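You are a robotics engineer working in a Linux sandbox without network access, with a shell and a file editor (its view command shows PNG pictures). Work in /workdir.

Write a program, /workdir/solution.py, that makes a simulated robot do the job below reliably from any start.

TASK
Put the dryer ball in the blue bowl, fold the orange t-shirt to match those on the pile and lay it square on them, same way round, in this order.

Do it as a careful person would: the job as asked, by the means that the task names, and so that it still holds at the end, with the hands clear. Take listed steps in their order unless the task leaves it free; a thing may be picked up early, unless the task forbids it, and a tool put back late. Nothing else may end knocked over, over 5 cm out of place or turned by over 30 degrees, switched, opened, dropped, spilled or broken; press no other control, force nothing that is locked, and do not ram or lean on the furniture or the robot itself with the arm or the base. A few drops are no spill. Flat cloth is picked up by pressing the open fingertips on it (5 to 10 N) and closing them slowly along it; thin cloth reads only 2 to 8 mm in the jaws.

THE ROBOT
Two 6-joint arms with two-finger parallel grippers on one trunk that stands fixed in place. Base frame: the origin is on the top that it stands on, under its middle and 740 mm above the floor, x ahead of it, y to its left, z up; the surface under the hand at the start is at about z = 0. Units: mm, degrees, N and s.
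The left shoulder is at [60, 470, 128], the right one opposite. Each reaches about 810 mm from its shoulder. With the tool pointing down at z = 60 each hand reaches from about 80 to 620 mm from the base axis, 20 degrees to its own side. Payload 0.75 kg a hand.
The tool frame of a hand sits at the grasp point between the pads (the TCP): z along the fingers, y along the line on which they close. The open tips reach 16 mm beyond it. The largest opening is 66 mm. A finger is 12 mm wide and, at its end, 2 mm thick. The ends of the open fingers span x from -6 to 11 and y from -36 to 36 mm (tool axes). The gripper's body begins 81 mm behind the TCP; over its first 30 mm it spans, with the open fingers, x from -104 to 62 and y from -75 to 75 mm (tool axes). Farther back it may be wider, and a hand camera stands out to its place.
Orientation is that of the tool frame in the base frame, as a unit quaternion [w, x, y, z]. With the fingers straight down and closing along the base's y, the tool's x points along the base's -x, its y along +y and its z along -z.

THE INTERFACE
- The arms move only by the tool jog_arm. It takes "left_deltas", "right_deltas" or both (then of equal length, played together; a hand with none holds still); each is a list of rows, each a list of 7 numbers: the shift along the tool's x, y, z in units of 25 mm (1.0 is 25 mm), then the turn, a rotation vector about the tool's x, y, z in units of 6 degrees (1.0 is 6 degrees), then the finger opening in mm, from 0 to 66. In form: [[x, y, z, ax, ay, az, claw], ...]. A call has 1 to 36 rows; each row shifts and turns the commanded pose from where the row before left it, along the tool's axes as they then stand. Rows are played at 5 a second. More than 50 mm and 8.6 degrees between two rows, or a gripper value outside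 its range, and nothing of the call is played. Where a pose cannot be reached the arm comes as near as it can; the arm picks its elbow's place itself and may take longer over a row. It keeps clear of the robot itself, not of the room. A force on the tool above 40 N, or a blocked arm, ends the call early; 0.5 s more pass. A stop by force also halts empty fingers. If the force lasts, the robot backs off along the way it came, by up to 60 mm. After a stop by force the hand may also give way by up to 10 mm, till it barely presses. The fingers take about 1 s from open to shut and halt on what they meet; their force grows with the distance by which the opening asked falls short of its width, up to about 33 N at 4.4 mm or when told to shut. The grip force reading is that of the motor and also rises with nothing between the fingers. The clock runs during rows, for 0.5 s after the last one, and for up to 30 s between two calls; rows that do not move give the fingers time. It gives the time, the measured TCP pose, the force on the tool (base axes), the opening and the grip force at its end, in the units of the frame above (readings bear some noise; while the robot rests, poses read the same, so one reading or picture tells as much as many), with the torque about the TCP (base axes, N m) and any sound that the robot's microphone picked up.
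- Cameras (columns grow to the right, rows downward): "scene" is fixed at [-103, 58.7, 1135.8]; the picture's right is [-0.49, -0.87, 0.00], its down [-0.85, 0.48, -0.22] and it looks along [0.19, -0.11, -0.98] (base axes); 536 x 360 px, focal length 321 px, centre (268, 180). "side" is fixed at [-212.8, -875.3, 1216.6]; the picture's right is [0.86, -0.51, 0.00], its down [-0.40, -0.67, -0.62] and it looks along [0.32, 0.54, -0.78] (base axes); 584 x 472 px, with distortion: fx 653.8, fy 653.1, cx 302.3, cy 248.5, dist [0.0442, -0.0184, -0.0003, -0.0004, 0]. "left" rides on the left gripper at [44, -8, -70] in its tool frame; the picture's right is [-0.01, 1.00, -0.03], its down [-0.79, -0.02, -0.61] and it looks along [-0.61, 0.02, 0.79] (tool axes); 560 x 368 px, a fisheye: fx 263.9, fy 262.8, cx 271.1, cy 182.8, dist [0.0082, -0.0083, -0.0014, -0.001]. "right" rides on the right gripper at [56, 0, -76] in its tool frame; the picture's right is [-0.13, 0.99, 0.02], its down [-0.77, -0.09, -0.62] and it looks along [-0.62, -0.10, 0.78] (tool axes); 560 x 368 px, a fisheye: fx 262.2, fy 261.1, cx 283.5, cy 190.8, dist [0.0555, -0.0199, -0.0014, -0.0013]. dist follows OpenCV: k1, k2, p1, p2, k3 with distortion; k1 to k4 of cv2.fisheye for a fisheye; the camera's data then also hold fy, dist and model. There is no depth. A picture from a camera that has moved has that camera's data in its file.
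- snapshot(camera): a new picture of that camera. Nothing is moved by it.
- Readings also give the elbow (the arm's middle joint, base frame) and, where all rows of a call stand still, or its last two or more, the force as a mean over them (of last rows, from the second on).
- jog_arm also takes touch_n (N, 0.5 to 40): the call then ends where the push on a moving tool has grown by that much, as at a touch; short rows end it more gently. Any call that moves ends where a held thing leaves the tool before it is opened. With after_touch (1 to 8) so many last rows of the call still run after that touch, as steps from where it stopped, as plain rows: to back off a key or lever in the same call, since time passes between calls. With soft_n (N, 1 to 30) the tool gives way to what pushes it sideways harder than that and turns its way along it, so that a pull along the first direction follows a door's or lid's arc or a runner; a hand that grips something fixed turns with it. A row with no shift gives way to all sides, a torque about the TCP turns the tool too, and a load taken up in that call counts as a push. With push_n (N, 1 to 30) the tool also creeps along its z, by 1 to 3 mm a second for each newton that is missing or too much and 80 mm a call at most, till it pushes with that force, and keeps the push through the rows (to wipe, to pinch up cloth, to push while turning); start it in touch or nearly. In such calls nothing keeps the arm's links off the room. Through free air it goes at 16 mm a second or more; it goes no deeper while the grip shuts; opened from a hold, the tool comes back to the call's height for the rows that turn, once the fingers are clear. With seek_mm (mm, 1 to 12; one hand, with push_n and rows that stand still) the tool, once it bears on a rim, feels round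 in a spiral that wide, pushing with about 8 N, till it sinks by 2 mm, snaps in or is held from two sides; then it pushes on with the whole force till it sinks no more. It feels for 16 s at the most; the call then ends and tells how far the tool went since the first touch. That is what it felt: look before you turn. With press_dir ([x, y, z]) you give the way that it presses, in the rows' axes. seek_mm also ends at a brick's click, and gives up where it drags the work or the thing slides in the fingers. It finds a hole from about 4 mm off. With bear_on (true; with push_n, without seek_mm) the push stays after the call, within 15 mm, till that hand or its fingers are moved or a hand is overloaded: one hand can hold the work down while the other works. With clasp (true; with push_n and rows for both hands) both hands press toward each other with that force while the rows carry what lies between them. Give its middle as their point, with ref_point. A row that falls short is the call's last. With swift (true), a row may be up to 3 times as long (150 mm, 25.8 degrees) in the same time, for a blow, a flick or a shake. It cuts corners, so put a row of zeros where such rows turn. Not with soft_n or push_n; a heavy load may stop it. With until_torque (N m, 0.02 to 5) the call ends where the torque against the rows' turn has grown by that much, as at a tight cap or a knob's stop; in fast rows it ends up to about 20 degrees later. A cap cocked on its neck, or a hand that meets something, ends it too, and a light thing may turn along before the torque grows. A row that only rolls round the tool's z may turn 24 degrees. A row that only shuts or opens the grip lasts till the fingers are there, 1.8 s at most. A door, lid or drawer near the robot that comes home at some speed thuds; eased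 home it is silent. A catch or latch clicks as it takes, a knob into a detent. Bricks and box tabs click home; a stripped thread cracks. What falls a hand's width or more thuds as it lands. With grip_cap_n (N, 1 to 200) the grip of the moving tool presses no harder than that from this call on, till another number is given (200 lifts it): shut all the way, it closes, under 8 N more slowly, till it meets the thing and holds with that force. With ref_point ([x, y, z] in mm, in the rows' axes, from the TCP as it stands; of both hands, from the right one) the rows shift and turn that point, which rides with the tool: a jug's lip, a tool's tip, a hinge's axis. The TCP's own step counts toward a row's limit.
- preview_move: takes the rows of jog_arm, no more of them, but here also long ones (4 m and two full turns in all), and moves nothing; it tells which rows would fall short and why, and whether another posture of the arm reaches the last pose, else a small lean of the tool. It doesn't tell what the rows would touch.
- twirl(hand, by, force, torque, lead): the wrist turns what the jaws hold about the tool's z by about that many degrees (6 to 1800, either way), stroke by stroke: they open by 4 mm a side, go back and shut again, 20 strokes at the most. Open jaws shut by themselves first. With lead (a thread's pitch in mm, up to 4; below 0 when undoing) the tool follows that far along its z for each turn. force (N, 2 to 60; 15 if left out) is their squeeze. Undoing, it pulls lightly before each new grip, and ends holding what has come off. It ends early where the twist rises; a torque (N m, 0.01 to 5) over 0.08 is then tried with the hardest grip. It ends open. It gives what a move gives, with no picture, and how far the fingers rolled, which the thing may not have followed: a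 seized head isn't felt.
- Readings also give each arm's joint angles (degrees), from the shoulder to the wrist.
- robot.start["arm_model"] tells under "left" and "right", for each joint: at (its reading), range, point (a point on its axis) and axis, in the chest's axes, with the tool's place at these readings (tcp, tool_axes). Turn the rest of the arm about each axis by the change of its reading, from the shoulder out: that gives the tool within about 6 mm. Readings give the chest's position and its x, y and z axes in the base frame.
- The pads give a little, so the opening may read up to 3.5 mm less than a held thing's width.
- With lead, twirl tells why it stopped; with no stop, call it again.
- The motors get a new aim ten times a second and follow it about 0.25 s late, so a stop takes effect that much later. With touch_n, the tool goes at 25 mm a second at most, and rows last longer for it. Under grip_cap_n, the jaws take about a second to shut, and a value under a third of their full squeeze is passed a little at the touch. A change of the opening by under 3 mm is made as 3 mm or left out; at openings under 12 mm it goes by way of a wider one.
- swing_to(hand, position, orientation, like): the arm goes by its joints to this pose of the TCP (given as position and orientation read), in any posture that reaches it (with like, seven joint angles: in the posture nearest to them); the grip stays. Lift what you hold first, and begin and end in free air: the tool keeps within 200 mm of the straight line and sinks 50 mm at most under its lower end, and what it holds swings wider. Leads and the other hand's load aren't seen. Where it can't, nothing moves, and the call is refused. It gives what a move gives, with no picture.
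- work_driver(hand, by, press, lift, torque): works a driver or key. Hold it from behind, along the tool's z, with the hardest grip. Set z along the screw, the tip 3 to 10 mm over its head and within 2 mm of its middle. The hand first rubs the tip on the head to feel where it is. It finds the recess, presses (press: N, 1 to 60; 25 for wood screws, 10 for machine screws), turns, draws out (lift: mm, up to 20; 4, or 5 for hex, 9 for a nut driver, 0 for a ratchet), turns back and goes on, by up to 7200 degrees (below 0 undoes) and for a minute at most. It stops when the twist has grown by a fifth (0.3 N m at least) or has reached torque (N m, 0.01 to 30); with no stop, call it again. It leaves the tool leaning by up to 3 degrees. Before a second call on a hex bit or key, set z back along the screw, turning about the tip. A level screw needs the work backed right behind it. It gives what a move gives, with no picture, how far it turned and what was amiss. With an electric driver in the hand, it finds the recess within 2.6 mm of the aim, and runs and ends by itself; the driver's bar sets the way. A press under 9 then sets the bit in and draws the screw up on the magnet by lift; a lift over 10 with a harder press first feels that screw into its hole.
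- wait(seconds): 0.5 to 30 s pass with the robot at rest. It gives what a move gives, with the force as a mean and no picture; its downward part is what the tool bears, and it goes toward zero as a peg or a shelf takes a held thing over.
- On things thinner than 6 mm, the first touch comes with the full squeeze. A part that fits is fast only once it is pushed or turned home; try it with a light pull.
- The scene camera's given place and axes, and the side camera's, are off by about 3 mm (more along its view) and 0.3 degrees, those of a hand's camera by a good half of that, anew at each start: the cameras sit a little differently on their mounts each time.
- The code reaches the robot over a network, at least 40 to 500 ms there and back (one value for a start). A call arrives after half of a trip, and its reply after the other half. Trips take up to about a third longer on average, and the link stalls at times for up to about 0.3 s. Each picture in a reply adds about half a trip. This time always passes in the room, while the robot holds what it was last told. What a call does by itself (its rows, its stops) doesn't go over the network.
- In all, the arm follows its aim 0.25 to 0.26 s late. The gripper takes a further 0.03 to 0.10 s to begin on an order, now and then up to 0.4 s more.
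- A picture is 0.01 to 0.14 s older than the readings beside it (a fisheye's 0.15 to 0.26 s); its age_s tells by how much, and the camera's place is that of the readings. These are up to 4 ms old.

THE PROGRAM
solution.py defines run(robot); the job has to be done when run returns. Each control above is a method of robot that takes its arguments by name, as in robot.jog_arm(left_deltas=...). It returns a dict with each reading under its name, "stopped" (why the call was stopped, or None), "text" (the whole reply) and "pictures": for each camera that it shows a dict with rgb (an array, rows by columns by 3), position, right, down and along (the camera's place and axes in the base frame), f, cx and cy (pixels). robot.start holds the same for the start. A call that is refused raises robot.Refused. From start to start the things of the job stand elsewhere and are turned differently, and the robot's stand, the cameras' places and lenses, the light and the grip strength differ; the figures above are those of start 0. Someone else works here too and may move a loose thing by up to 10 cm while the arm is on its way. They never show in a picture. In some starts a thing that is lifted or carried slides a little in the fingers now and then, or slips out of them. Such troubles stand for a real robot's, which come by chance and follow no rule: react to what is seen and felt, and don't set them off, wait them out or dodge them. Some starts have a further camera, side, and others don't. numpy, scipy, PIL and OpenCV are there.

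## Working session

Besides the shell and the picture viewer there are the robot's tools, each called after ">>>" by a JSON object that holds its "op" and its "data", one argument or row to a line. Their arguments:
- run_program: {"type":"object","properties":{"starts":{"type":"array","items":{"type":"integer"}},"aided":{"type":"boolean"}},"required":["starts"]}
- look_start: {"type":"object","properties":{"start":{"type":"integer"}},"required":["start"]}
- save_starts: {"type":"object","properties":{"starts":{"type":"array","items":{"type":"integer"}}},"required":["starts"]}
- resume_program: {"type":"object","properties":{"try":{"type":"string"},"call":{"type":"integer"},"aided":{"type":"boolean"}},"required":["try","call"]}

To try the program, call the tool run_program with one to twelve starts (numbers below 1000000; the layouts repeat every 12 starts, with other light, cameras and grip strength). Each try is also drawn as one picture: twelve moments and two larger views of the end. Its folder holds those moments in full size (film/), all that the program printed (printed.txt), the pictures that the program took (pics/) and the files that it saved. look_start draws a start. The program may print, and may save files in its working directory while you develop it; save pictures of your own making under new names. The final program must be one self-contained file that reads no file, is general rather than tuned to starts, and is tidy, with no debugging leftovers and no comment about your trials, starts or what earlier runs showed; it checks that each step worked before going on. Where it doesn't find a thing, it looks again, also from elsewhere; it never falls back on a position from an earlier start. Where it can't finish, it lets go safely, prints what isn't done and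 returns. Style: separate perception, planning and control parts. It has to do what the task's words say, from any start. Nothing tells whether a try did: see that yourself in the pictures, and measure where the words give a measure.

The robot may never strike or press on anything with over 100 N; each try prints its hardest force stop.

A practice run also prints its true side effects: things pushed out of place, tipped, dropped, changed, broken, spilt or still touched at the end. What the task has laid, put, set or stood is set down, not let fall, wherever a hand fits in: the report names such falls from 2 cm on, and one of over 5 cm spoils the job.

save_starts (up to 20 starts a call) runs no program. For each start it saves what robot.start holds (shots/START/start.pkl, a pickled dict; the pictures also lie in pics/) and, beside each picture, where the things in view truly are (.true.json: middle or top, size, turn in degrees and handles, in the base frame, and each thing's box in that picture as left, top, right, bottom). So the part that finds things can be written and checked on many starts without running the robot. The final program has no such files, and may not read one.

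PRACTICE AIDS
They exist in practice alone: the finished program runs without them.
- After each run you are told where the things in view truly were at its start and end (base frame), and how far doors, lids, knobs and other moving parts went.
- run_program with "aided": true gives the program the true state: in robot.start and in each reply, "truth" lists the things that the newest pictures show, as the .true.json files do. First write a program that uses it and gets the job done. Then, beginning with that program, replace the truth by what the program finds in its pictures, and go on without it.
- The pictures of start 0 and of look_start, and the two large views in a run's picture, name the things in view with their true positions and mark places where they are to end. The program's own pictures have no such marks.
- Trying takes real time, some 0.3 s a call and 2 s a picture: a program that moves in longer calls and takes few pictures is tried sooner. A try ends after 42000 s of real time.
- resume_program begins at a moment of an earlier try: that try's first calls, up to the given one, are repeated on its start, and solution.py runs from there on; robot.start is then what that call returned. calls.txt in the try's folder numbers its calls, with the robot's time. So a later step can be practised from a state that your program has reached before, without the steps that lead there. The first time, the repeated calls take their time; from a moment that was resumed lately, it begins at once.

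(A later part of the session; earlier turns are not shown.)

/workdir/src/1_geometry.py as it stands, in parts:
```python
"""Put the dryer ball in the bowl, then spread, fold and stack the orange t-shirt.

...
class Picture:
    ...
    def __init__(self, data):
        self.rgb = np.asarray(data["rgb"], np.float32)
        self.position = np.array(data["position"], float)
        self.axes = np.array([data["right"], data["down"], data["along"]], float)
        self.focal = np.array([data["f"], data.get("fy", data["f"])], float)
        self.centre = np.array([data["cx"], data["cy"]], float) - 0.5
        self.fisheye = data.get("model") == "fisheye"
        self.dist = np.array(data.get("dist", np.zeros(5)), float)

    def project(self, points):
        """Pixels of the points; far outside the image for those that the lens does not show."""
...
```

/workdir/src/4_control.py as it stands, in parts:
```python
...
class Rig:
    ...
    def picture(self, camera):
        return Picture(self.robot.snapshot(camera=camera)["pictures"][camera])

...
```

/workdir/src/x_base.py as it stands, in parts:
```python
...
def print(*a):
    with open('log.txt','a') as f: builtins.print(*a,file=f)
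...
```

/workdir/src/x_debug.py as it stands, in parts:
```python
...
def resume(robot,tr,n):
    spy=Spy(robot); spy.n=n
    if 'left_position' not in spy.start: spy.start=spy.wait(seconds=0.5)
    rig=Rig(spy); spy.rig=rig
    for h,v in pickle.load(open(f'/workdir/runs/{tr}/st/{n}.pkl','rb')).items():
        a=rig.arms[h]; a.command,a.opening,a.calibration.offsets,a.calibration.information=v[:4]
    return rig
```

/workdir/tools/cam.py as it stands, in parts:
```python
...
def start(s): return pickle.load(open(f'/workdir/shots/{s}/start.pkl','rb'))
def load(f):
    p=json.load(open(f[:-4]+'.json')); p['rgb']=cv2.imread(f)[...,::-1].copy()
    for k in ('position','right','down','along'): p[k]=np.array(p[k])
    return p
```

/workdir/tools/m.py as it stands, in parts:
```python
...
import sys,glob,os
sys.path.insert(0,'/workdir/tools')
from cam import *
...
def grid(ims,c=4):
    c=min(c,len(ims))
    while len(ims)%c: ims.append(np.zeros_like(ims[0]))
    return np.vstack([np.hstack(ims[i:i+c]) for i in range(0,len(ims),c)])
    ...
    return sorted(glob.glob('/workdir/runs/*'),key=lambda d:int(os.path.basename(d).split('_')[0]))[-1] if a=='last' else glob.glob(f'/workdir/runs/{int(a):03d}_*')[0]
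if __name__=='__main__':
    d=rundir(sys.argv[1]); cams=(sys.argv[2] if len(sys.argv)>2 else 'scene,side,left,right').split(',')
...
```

View /workdir/v/a.png

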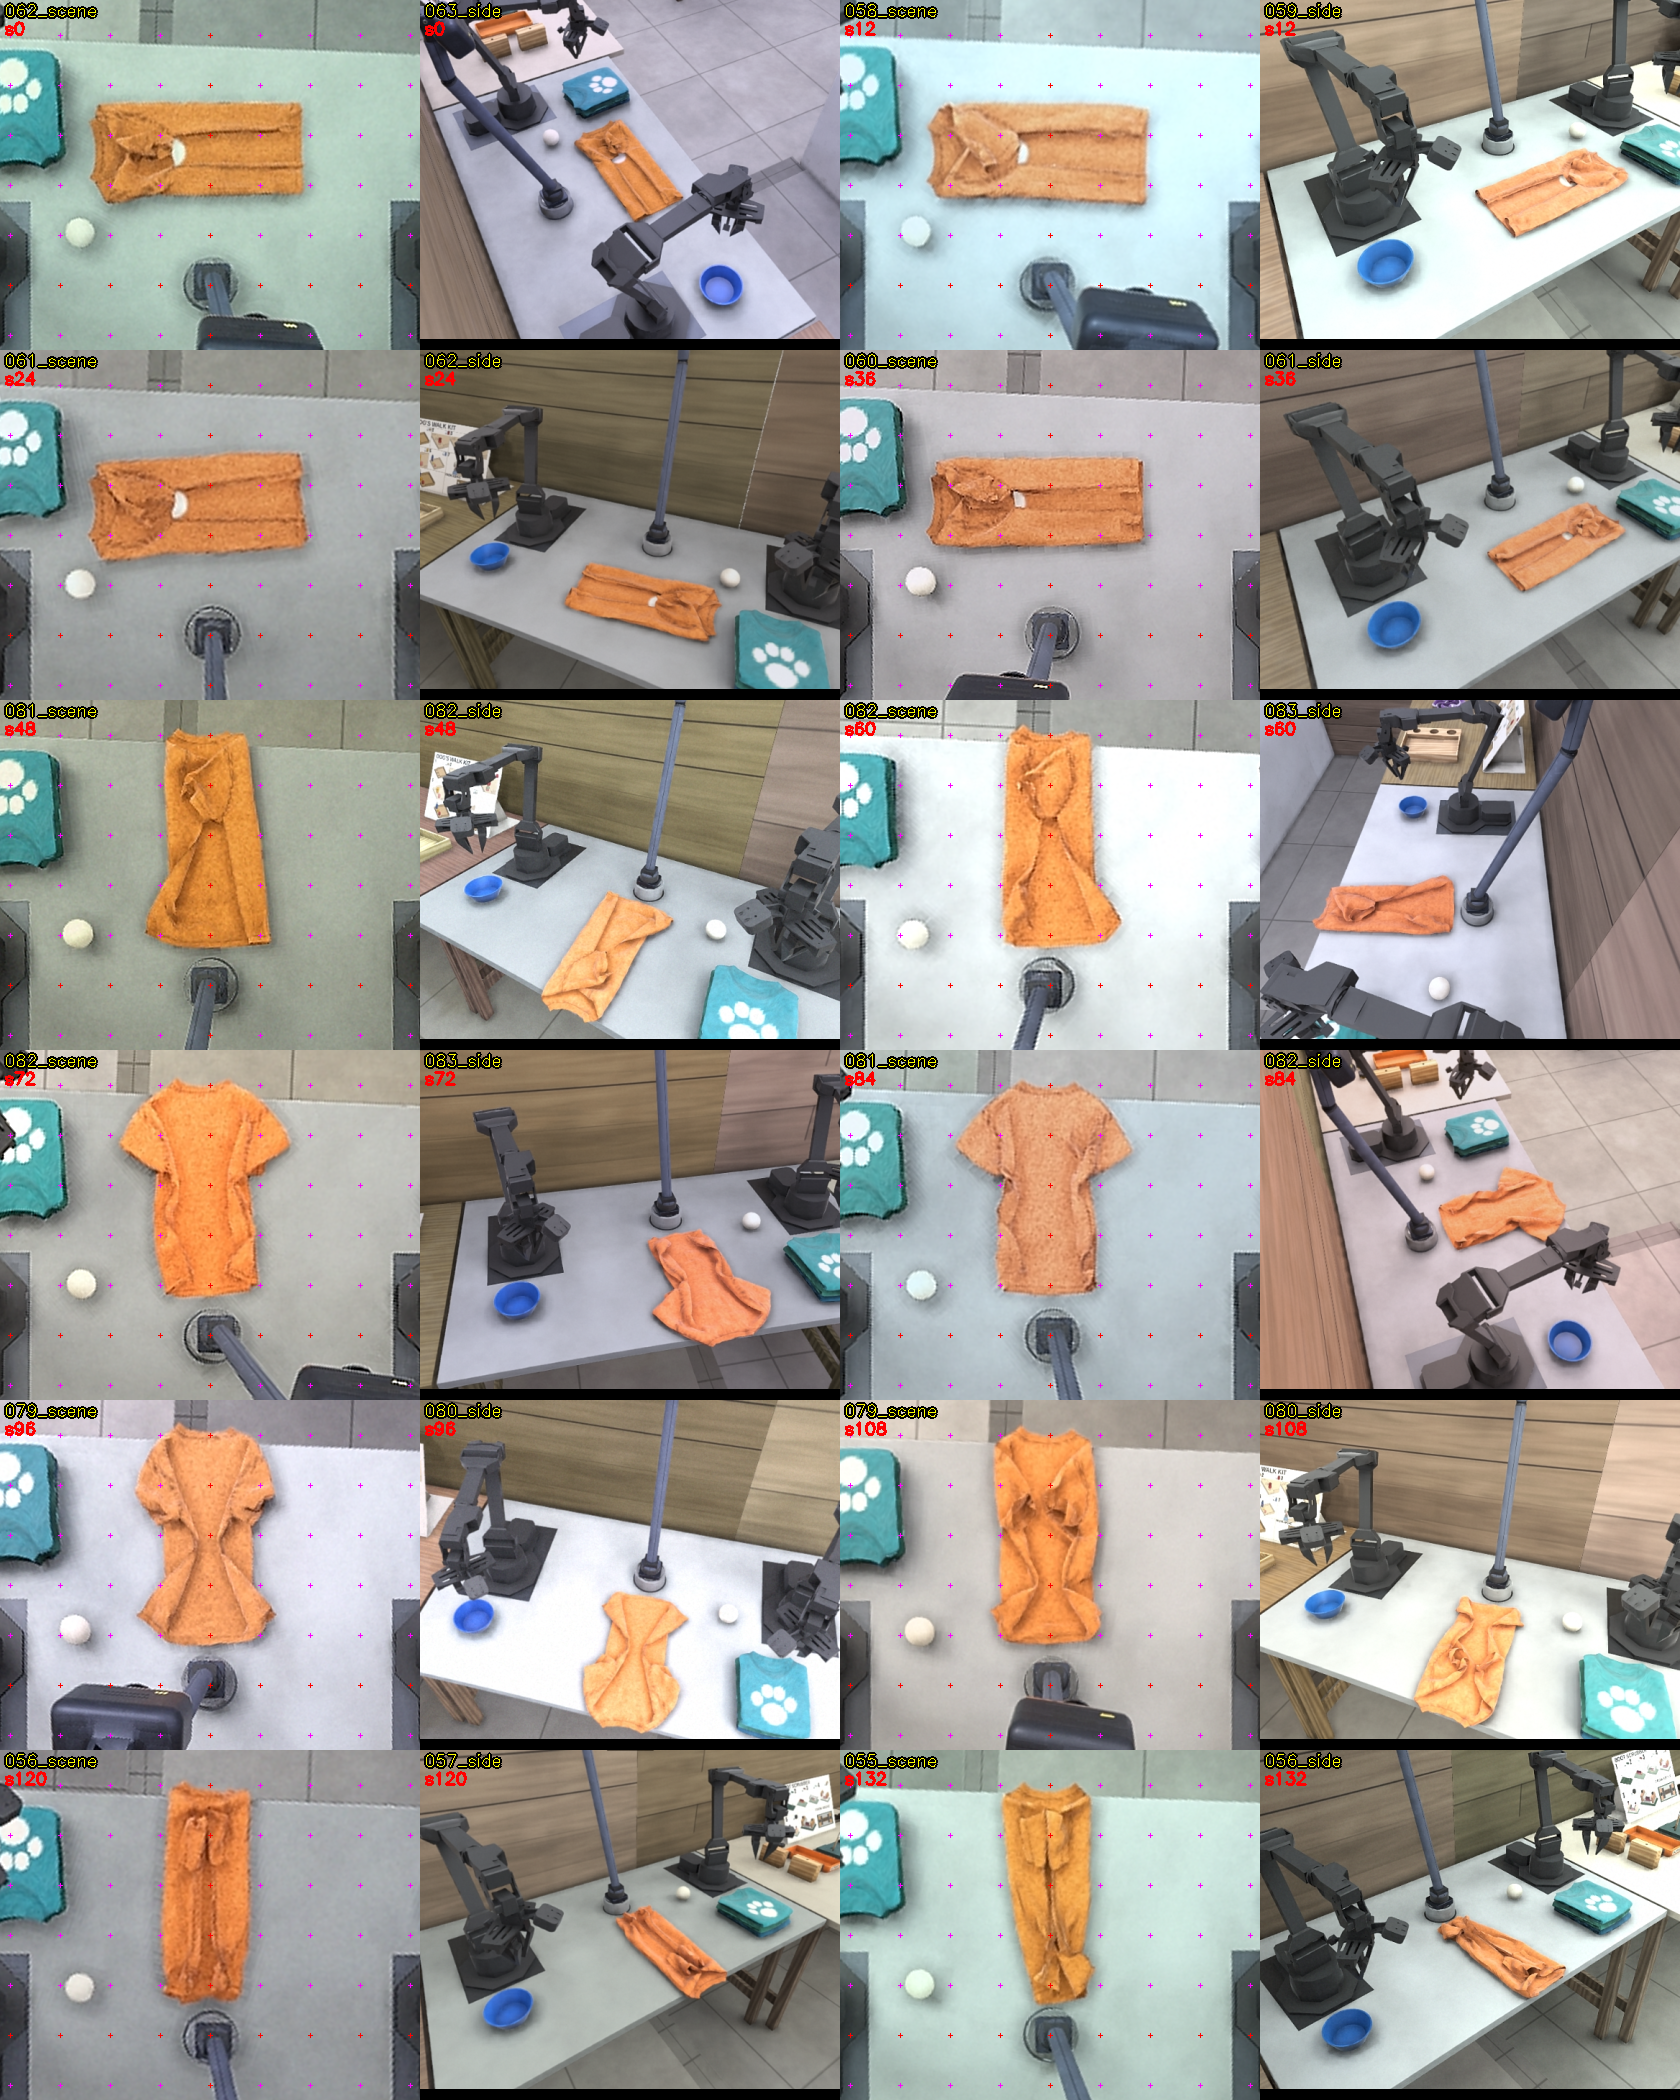

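```bash
cd /workdir
cd tools && python mm.py 9:0,12,24,36 scene : 420; cut -c1-210 ../runs/009_start0/log.txt; grep -h "cal\|body" ../runs/009_start{12,24,36}/log.txt
```

```text
[1 4s/3] s1/take l[227 -12 66] e[2 0 6] F[ 1 -3 3] w49.7 L1 | r[ 370 -184 65] e[ 2 -1 5] F[1 1 4] w49.4 L0
[2 6s/14] take/press l[226 -13 1] e[ 3 -1 7] F[ 2 -1 4] w49.7 L1 | r[ 370 -180 3] e[4 2 7] F[0 0 8] w49.1 L1
[3 6s/26] take/press l[227 -15 0] e[ 4 -3 12] F[ 0 2 10] w49.4 L1
[4 11s/115] s1/take l[231 -16 2] e[ 8 -4 13] F[ 0 4 11] w5.1 L2 | r[ 369 -179 0] e[3 3 5] F[-2 -1 5] w4.6 L1
[5 12s/157] run/s1 l[258 31 137] e[ -2 1 -13] F[ 1 -2 -4] w5.1 L1 | r[ 339 -209 140] e[ -1 1 -10] F[ 0 0 -4] w4.6 L1
[6 18s/274] s1/carry l[141 193 23] e[ 1 -2 8] F[ 0 -2 3] w4.9 L21 | r[ 145 -233 19] e[5 2 4] F[0 3 4] w4.6 L21
[7 20s/298] s1/release l[141 193 22] e[ 1 -2 7] F[ 0 -1 -2] w39.7 L21 | r[ 144 -234 18] e[4 1 3] F[0 1 3] w39.7 L21
[8 24s/317] s1/look l[295 400 199] e[-5 0 -1] F[-4 1 -3] w39.7 L1 | r[ 298 -439 199] e[-2 1 -1] F[-4 0 -4] w39.7 L0
   truth 9 [[373, -171, 1], [379, 114, 1], [123, 190, 16], [148, -246, 15]] neck [190.0, -31.0, 1.0] open 0.67 top 33.0 box [[110, 210], [120, -248], [375, -181], [380, 114]]
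body [389.6 -28.7] 178.0 312.04891523009337 0.8729146204977237
[11 27s/321] take_hem/take l[375 93 44] e[ 0 -1 9] F[ 0 -1 3] w33.8 L1 | r[ 370 -158 42] e[2 3 7] F[2 1 3] w33.5 L1
   cal left 0.9 moved [ 3.4  4.9 -0.1] [ 0.1 -0.  -0.   0.8  0.3 -0.1] [1.5 1.3 1.1]
   cal right 1.5 moved [ 2.9 -2.8 -0.1] [ 0.1  0.1  0.  -1.   0.2 -1.3] [ 1.3 -0.2 -0.8]
[14 29s/329] take/press l[376 93 3] e[ 1 -2 9] F[1 0 5] w34.0 L1 | r[ 369 -162 2] e[4 1 6] F[2 1 8] w33.8 L1
[15 30s/341] take/press l[377 92 3] e[ 2 -3 14] F[-1 0 11] w34.0 L1
[16 31s/358] take/press r[ 369 -162 2] e[4 1 8] F[2 0 7] w33.8 L1
[17 43s/568] take_hem/take l[375 89 2] e[ 0 -6 13] F[ 1 -2 13] w6.8 L1 | r[ 367 -161 1] e[2 3 8] F[-5 -5 8] w2.2 L1
[18 46s/603] s2y/carry l[259 129 461] e[-4 2 2] F[ -4 6 -12] w2.4 L33 | r[ 260 -146 460] e[-2 1 0] F[ -4 -6 -13] w2.2 L30
[19 48s/614] s2y/carry l[326 180 464] e[-5 1 5] F[ 2 -5 7] w2.4 L33 | r[191 -60 463] e[-2 -1 3] F[2 3 6] w2.2 L38
[20 50s/625] s2y/carry l[376 202 461] e[-5 3 1] F[ -6 4 -10] w2.4 L34 | r[143 61 457] e[ 0 -1 -3] F[ 1 -3 -2] w2.2 L53
[21 55s/696] s2y/carry l[ 399 -160 19] e[-1 0 7] F[ 0 -2 3] w2.2 L38 | r[ 129 -160 16] e[5 0 4] F[0 3 3] w2.2 L0
[22 56s/712] s2y/release l[ 400 -159 17] e[1 1 5] F[ 2 -4 3] w30.2 L38 | r[ 129 -159 15] e[5 1 3] F[1 2 4] w30.0 L1
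[23 61s/728] s2y/look l[301 401 199] e[ 1 1 -1] F[ 5 -3 2] w30.2 L2 | r[ 301 -439 199] e[ 1 1 -1] F[-6 -1 -5] w30.0 L1
   truth 24 [[113, -181, 7], [417, -171, 11], [459, 131, 7], [62, 126, 1]] neck [274.0, 233.0, 1.0] open 0.9 top 25.0 box [[94, 183], [113, -181], [417, -171], [440, 192]]
body [ 272.4 -178.8] 91.0 313.7789844147212 0.9389665296530468
edge right 1 158.32531754005774 0
sleeve left 1 300.51623691326705 214.84064057456237 0
[26 65s/732] do/take l[ 66 117 40] e[ 0 -1 5] F[ 0 -1 2] w36.2 L1 | r[ 122 -152 41] e[ 3 -1 6] F[0 2 4] w30.0 L0
   cal right 0.8 moved [ 3.9 -0.9  0. ] [ 0.1  0.1  0.2 -1.4  1.3 -1. ] [ 4.9  4.4 -0.2]
   cal left 1.6 moved [2.9 2.4 0. ] [ 0.1 -0.1  0.2  0.6  1.1 -0.4] [ 5.3 -0.5  1.2]
[29 67s/742] take/press l[ 69 116 3] e[ 2 -3 5] F[ 0 -1 5] w36.2 L1 | r[ 120 -150 3] e[5 1 5] F[0 2 4] w30.0 L0
[30 68s/756] take/press l[ 69 116 3] e[ 2 -3 6] F[0 1 8] w36.2 L1 | r[ 121 -148 2] e[6 3 7] F[ 2 1 16] w30.0 L1
[31 69s/769] take/press r[ 121 -148 2] e[6 3 5] F[ 1 2 12] w30.0 L1
[32 71s/809] do/take l[ 80 116 2] e[-3 -3 6] F[-3 1 10] w6.5 L1 | r[ 130 -149 2] e[1 2 6] F[-3 -3 10] w2.4 L1
[33 75s/859] run/do l[263 123 21] e[-1 2 3] F[-6 6 2] w3.2 L44 | r[ 226 -150 15] e[ 0 -1 2] F[-7 -6 1] w2.2 L44
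[35 76s/890] do/release l[262 122 20] e[-2 1 2] F[-7 6 1] w24.3 L44 | r[ 226 -150 15] e[0 0 2] F[-4 -3 2] w24.3 L44
[36 80s/915] do/look l[298 402 201] e[-2 2 1] F[ 6 -2 3] w24.3 L2 | r[ 302 -437 201] e[2 3 1] F[6 2 4] w24.3 L2
   truth 37 [[230, -183, 10], [416, -171, 11], [459, 131, 7], [266, 133, 22]] neck [270.0, 231.0, 1.0] open 0.71 top 30.0 box [[163, 207], [179, -180], [416, -171], [439, 192]]
edge right -1 153.3045897328473 0
sleeve left -1 295.0260802649665 213.6620903911099 0
[39 83s/919] do/take l[467 118 42] e[ 0 -1 7] F[1 0 3] w34.6 L2 | r[ 424 -145 41] e[4 1 6] F[2 1 4] w30.2 L2
   cal right 1.0 moved [ 0.4 -0.3 -0. ] [ 0.   0.1  0.2 -1.4  1.2 -1. ] [ 4.7  3.9 -0.2]
   cal left 1.9 moved [-0.1  0.5 -0.2] [ 0.1 -0.1  0.1  0.9  1.1 -0.7] [ 4.5 -0.5  0.2]
[42 85s/933] take/press l[468 118 3] e[ 2 -3 11] F[ 3 -2 12] w34.8 L2 | r[ 420 -145 2] e[4 1 8] F[2 1 7] w30.2 L2
[43 87s/975] do/take l[457 119 3] e[ 6 -2 11] F[10 -7 11] w3.8 L3 | r[ 411 -145 1] e[9 2 7] F[9 7 9] w2.2 L3
[44 90s/1030] run/do l[273 115 25] e[ 1 -1 7] F[ 0 -2 3] w3.5 L44 | r[ 326 -145 19] e[3 3 5] F[1 1 3] w2.2 L44
[46 92s/1049] do/release l[272 115 23] e[ 1 -1 5] F[0 0 3] w24.6 L44 | r[ 326 -146 18] e[3 2 4] F[0 0 2] w24.3 L44
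[47 95s/1069] do/look l[297 402 199] e[-3 2 -1] F[-4 1 -3] w24.6 L2 | r[ 299 -437 198] e[-1 3 -1] F[-4 -1 -5] w24.3 L2
   truth 48 [[232, -184, 11], [312, -174, 10], [263, 128, 22], [266, 134, 15]] neck [270.0, 231.0, 1.0] open 0.53 top 41.0 box [[163, 207], [182, -183], [364, -180], [356, 225]]
body [394.  -27.4] -179.0 311.933560115832 0.8494628290845544
   cal left 1.2 moved [ 8.7  9.5 -0.1] [ 0.3 -0.   0.   1.6  0.4  0.4] [3.6 3.  1.1]
   cal right 1.6 moved [ 5.4  1.2 -0. ] [ 0.1  0.1 -0.  -0.9 -0.4 -1.2] [ 2.4  1.6 -1.6]
body [ 261.3 -182.1] 89.0 321.50792042468447 0.9415176300538278
   cal right 0.9 moved [2.4 0.5 0.1] [ 0.   0.1  0.  -1.3  0.2 -1. ] [ 3.7  5.1 -1.2]
   cal left 1.1 moved [-0.1  7.9 -0.1] [ 0.3 -0.1  0.2  0.2  0.7 -0.3] [7.7 8.  1. ]
   cal right 1.6 moved [ 0.   0.4 -0. ] [ 0.1  0.1  0.  -1.3  0.2 -0.9] [ 4.   5.2 -0.7]
   cal left 3.8 moved [ 0.3 -0.3 -0. ] [ 0.2 -0.   0.2  0.1  0.6 -0.3] [8.2 8.3 2.2]
body [394.2 -34. ] 178.0 314.8601466833294 0.8565097120818604
   cal left 1.0 moved [ 3.5  1.4 -0. ] [ 0.1 -0.  -0.   0.5 -0.2 -0.1] [1.  0.7 0.1]
   cal right 1.3 moved [ 8.6 -9.2 -0.1] [-0.2  0.1  0.1 -2.   0.1 -1.1] [ 3.3 -3.1 -1.2]
body [ 267.8 -177.7] 93.0 317.6096200913081 0.9175855308756721
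   cal right 1.0 moved [-0.3 -3.7  0.1] [-0.1  0.   0.1 -1.4  0.3 -0.9] [ 5.3 -5.8 -0.9]
   cal left 1.8 moved [3.5 1.6 0.1] [ 0.  -0.   0.1  0.5  0.7 -0.4] [ 4.3 -2.1  0.7]
   cal right 1.1 moved [0.2 0.4 0. ] [-0.   0.   0.1 -1.3  0.4 -1.1] [ 6.2 -5.9 -1.2]
   cal left 101.1 moved [ 0.   0.5 -0. ] [ 0.1  0.1  0.1  0.5  0.5 -0.3] [ 4.1 -1.9  2.4]
body [392.2 -34.4] 178.0 312.67415418037774 0.8642906954919841
   cal left 1.1 moved [3.8 1.1 0. ] [ 0.1 -0.  -0.1  0.4 -0.3 -0.1] [1.2 0.5 0.6]
   cal right 2.1 moved [ 4.2 -7.1 -0. ] [-0.   0.1  0.1 -1.4  0.5 -1.3] [ 2.  -1.9 -0.7]
body [ 263.  -182.7] 90.0 315.9999995917669 0.9172301552534271
   cal right 0.9 moved [ 1.3 -2.7 -0.1] [-0.   0.   0.2 -1.3  1.  -0.9] [ 4.3 -2.  -0.4]
   cal left 1.8 moved [3.6 1.7 0. ] [ 0.  -0.1  0.1  0.5  0.7 -0.4] [ 5.1 -2.5  0.8]
   cal right 0.8 moved [-0.4 -0.1  0. ] [-0.   0.   0.2 -1.4  1.2 -1. ] [ 4.4 -1.5 -0.7]
   cal left 1.6 moved [ 0.4 -0.1  0.1] [ 0.1 -0.   0.1  0.2  0.7  0. ] [ 5.7 -2.2  1. ]
```

View /workdir/v/a.png

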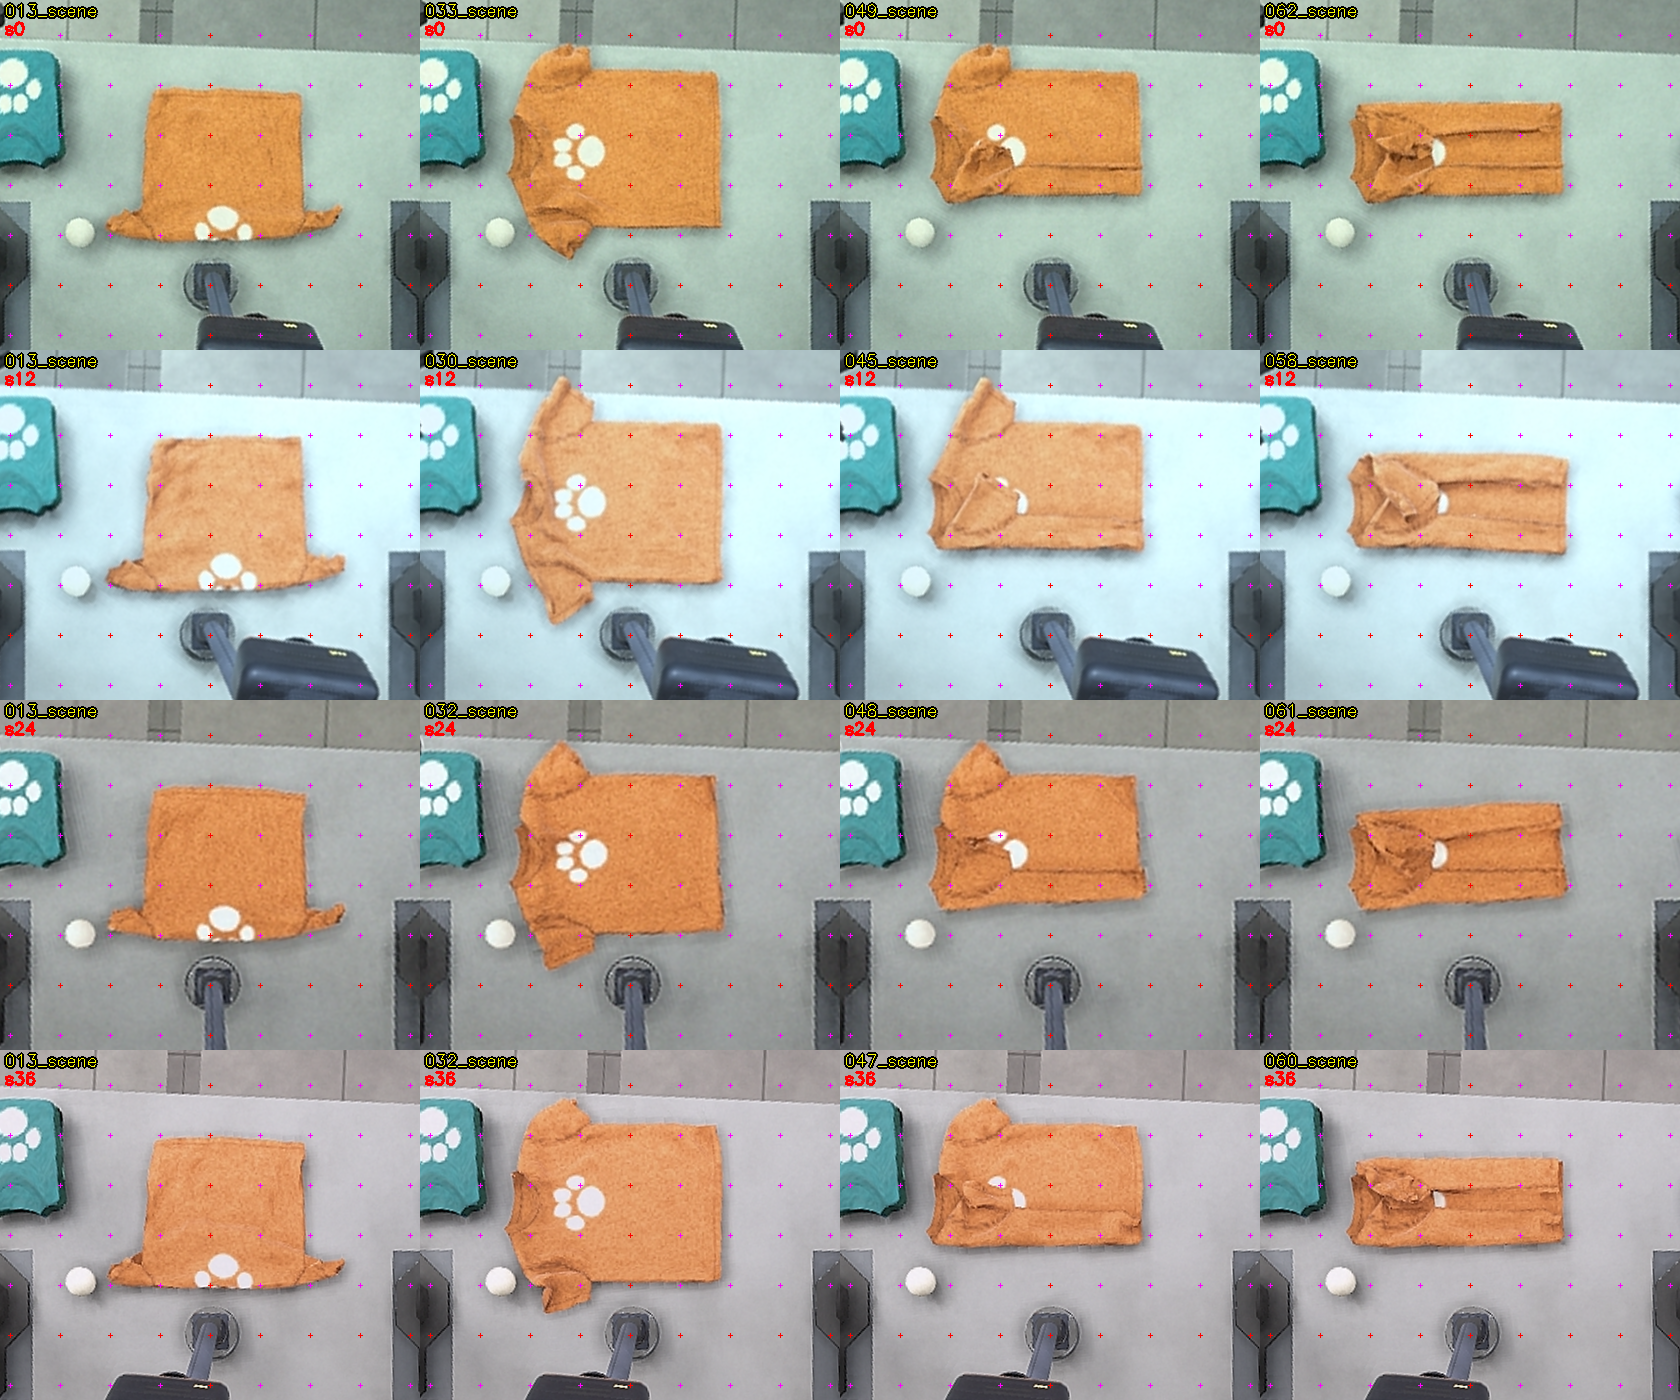

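```bash
cd /workdir
cat shots/3/pics/*scene.true.json | head -c 1500; ls shots/3 shots/3/pics; cat > tools/crop.py <<'E'
import sys,glob; sys.path.insert(0,'/workdir/tools')
from m import *
def truth(s):
    T={}
    for f in sorted(glob.glob(f'/workdir/shots/{s}/pics/*.true.json')):
        d=json.load(open(f)); d=d if isinstance(d,list) else d.get('things',d)
        for t in d:
            n=t['name']
            if n=='folded t-shirt' and n in T and T[n]['middle'][2]>t['middle'][2]: continue
            T[n]=t
    return T
if __name__=='__main__':
    ims=[]
    for s in range(48):
        S=start(s); T=truth(s)
        for c in ('scene','side'):
            p=S['pictures'][c]; u=project(p,T['dryer ball']['middle']); r=22 if c=='scene' else 26
            im=cv2.getRectSubPix(np.ascontiguousarray(p['rgb'][...,::-1]),(2*r,2*r),tuple(map(float,u)))
            im=cv2.resize(im,(100,100),interpolation=cv2.INTER_CUBIC); cv2.putText(im,f'{s}{c[:2]}',(2,12),0,0.4,(0,0,255),1); ims.append(im)
    cv2.imwrite('/workdir/v/a.png',grid(ims,16))
    P=np.array([start(s)['pictures']['scene']['position'] for s in range(80)]); print(np.percentile(P,[0,10,50,90,100],axis=0))
    for s in range(12): S=start(s); print(s,S['left_position'],S['right_position'])
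E
python tools/crop.py
```

```text
{"time_s": 0.0, "things": [{"name": "dryer ball", "centre": [18.0, 328.0, 21.0], "size": [52.0, 52.0, 50.0], "yaw": -59.0, "tilt": 0, "foot_top_z": [-4.0, 46.0], "box": [245, 76, 261, 93]}, {"name": "blue bowl", "top": [158.0, -292.0, 0.0], "size": [84.0, 84.0], "yaw": 103.0}, {"name": "orange t-shirt", "centre": [242.0, -38.0, 17.0], "corners": [[129.0, -92.0, 15.0], [326.0, -167.0, -1.0], [371.0, 41.0, 2.0], [247.0, 88.0, -1.0]], "top_z": 63.0, "own_corners": [[281.0, -51.0, -1.0], [296.0, -32.0, -2.0], [244.0, 59.0, -3.0], [334.0, -139.0, -2.0]], "lies_open": 0.29, "neck": [235.0, -86.0, -3.0], "box": [320, 139, 394, 214]}, {"name": "folded t-shirt", "centre": [233.0, 254.0, 48.0], "size": [189.0, 229.0, 21.0], "yaw": 107.0, "tilt": 0, "foot_top_z": [38.0, 58.0], "box": [287, 45, 370, 125]}, {"name": "folded t-shirt", "centre": [229.0, 243.0, 27.0], "size": [189.0, 229.0, 21.0], "yaw": 108.0, "tilt": 0, "foot_top_z": [14.0, 39.0], "box": [287, 81, 370, 128]}, {"name": "folded t-shirt", "centre": [232.0, 250.0, 6.0], "size": [189.0, 229.0, 21.0], "yaw": 105.0, "tilt": 0, "foot_top_z": [-6.0, 18.0]}, {"name": "enamel bowl", "centre": [158.0, -292.0, 17.0], "size": [123.0, 123.0, 41.0], "yaw": 103.0, "tilt": 0, "foot_top_z": [-4.0, 37.0], "box": [334, 247, 376, 289]}]}shots/3:
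pics
start.pkl

shots/3/pics:
000_left.json
000_left.png
000_left.true.json
000_right.json
000_right.png
000_right.true.json
000_scene.json
000_scene.png
000_scene.true.json
000_side.json
000_side.png
000_side.true.jsonTraceback (most recent call last):
  File "/workdir/tools/crop.py", line 15, in <module>
    S=start(s); T=truth(s)
                  ~~~~~^^^
  File "/workdir/tools/crop.py", line 9, in truth
    if n=='folded t-shirt' and n in T and T[n]['middle'][2]>t['middle'][2]: continue
                                          ~~~~^^^^^^^^^^
KeyError: 'middle'
```

View /workdir/v/a.png

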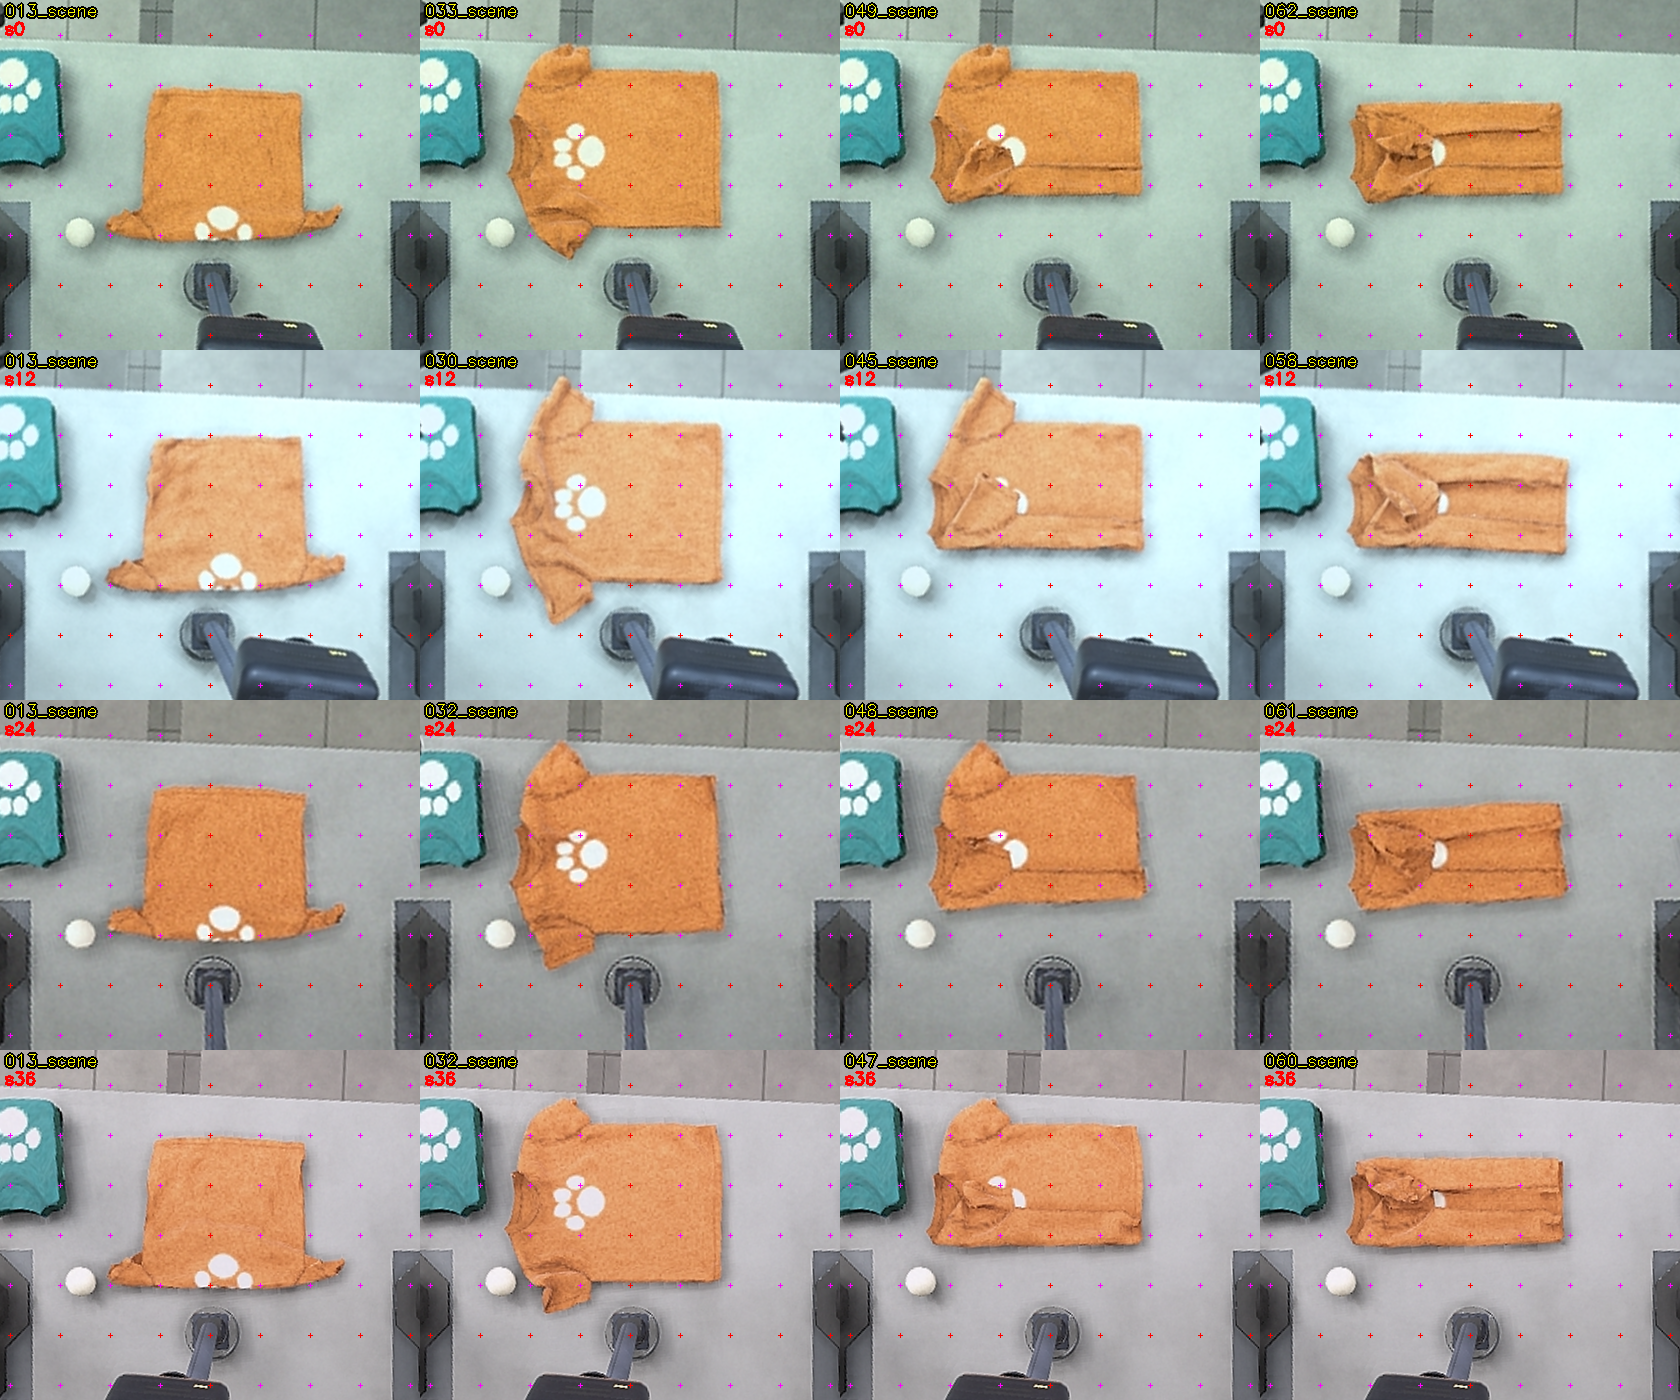

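```bash
cd /workdir && sed -i "s/'middle'/'centre'/g" tools/crop.py && rm v/a.png && python tools/crop.py && python - <<'E'
import sys; sys.path.insert(0,'tools')
from crop import *
print({tuple(truth(s)['folded t-shirt']['size']) for s in range(80)})
E
```

```text
[[-178.7  -436.7   966.7 ]
 [-115.24 -160.21 1009.74]
 [ -14.35   15.2  1083.4 ]
 [ 117.46  214.21 1166.11]
 [ 337.6   327.8  1500.8 ]]
0 [288.1, 0.1, 222.5] [340.6, -313.2, 253.9]
1 [396.5, 469.8, 286.4] [298.3, -371.4, 291.4]
2 [286.6, 21.1, 216.6] [378.6, -378.4, 299.8]
3 [317.9, 153.6, 219.8] [264.7, -114.1, 277.5]
4 [316.6, 154.9, 224.1] [275.5, -85.9, 276.3]
5 [350.7, 36.4, 220.5] [336.9, -246.7, 245.8]
6 [351.2, 33.7, 213.3] [421.0, -405.2, 251.2]
7 [294.3, 196.1, 268.9] [348.0, -56.0, 212.9]
8 [327.5, 129.8, 223.1] [266.4, -109.5, 274.5]
9 [351.7, 31.1, 220.6] [341.5, -241.1, 267.1]
10 [346.1, 65.2, 217.8] [366.1, -199.3, 218.6]
11 [287.8, 1.1, 218.4] [312.5, -315.6, 259.2]
{(189.0, 229.0, 21.0)}
```

View /workdir/v/a.png

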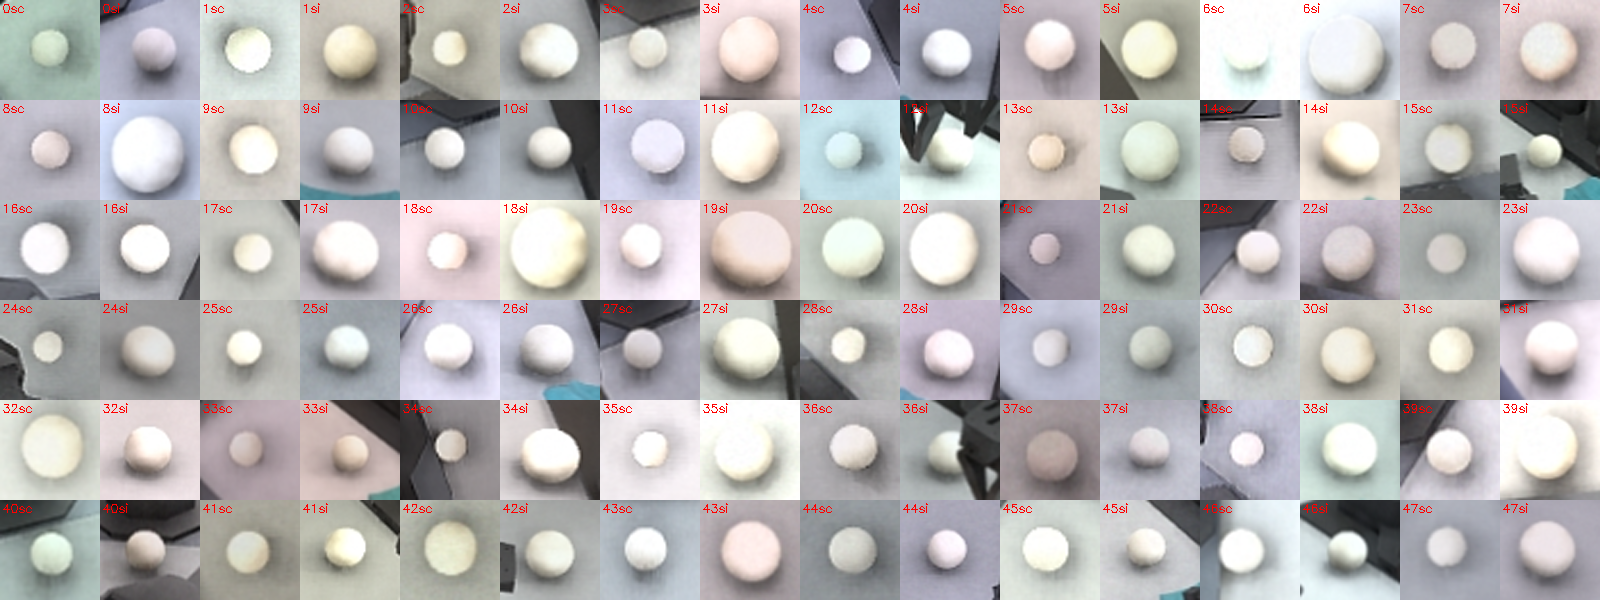

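```bash
cd /workdir && python - <<'E'
import sys; sys.path.insert(0,'tools')
from crop import *
ims=[]
for s in list(range(12))+[13,25,37,49]:
    S=start(s); T=truth(s); c=T['folded t-shirt']['centre']
    for cam in ('scene','side'):
        im=top(S['pictures'][cam],c[2]+9,c[0]-170,c[0]+170,c[1]-170,c[1]+170,1.7,False)[:200,:200].copy(); cv2.putText(im,f'{s}{cam[:2]}',(2,12),0,0.4,(0,0,255),1)
        a=np.radians(T['folded t-shirt']['yaw']-90)
        for u in(-1,1):
            for v in(-1,1):
                d=u*114.5*np.array([np.cos(a),np.sin(a)])+v*94.5*np.array([-np.sin(a),np.cos(a)]); cv2.circle(im,(int(100-d[1]/1.7),int(100-d[0]/1.7)),2,(0,0,255),-1)
        ims.append(im)
g=grid(ims,8); ims=[]
for s in range(16):
    S=start(s); c=truth(s)['enamel bowl']['centre']
    for cam in ('scene','side'): ims.append(top(S['pictures'][cam],c[2]+20,c[0]-100,c[0]+100,c[1]-100,c[1]+100,2,False))
cv2.imwrite('v/a.png',np.vstack([g,grid(ims,16)]))
E
```

```text
(no output)
```

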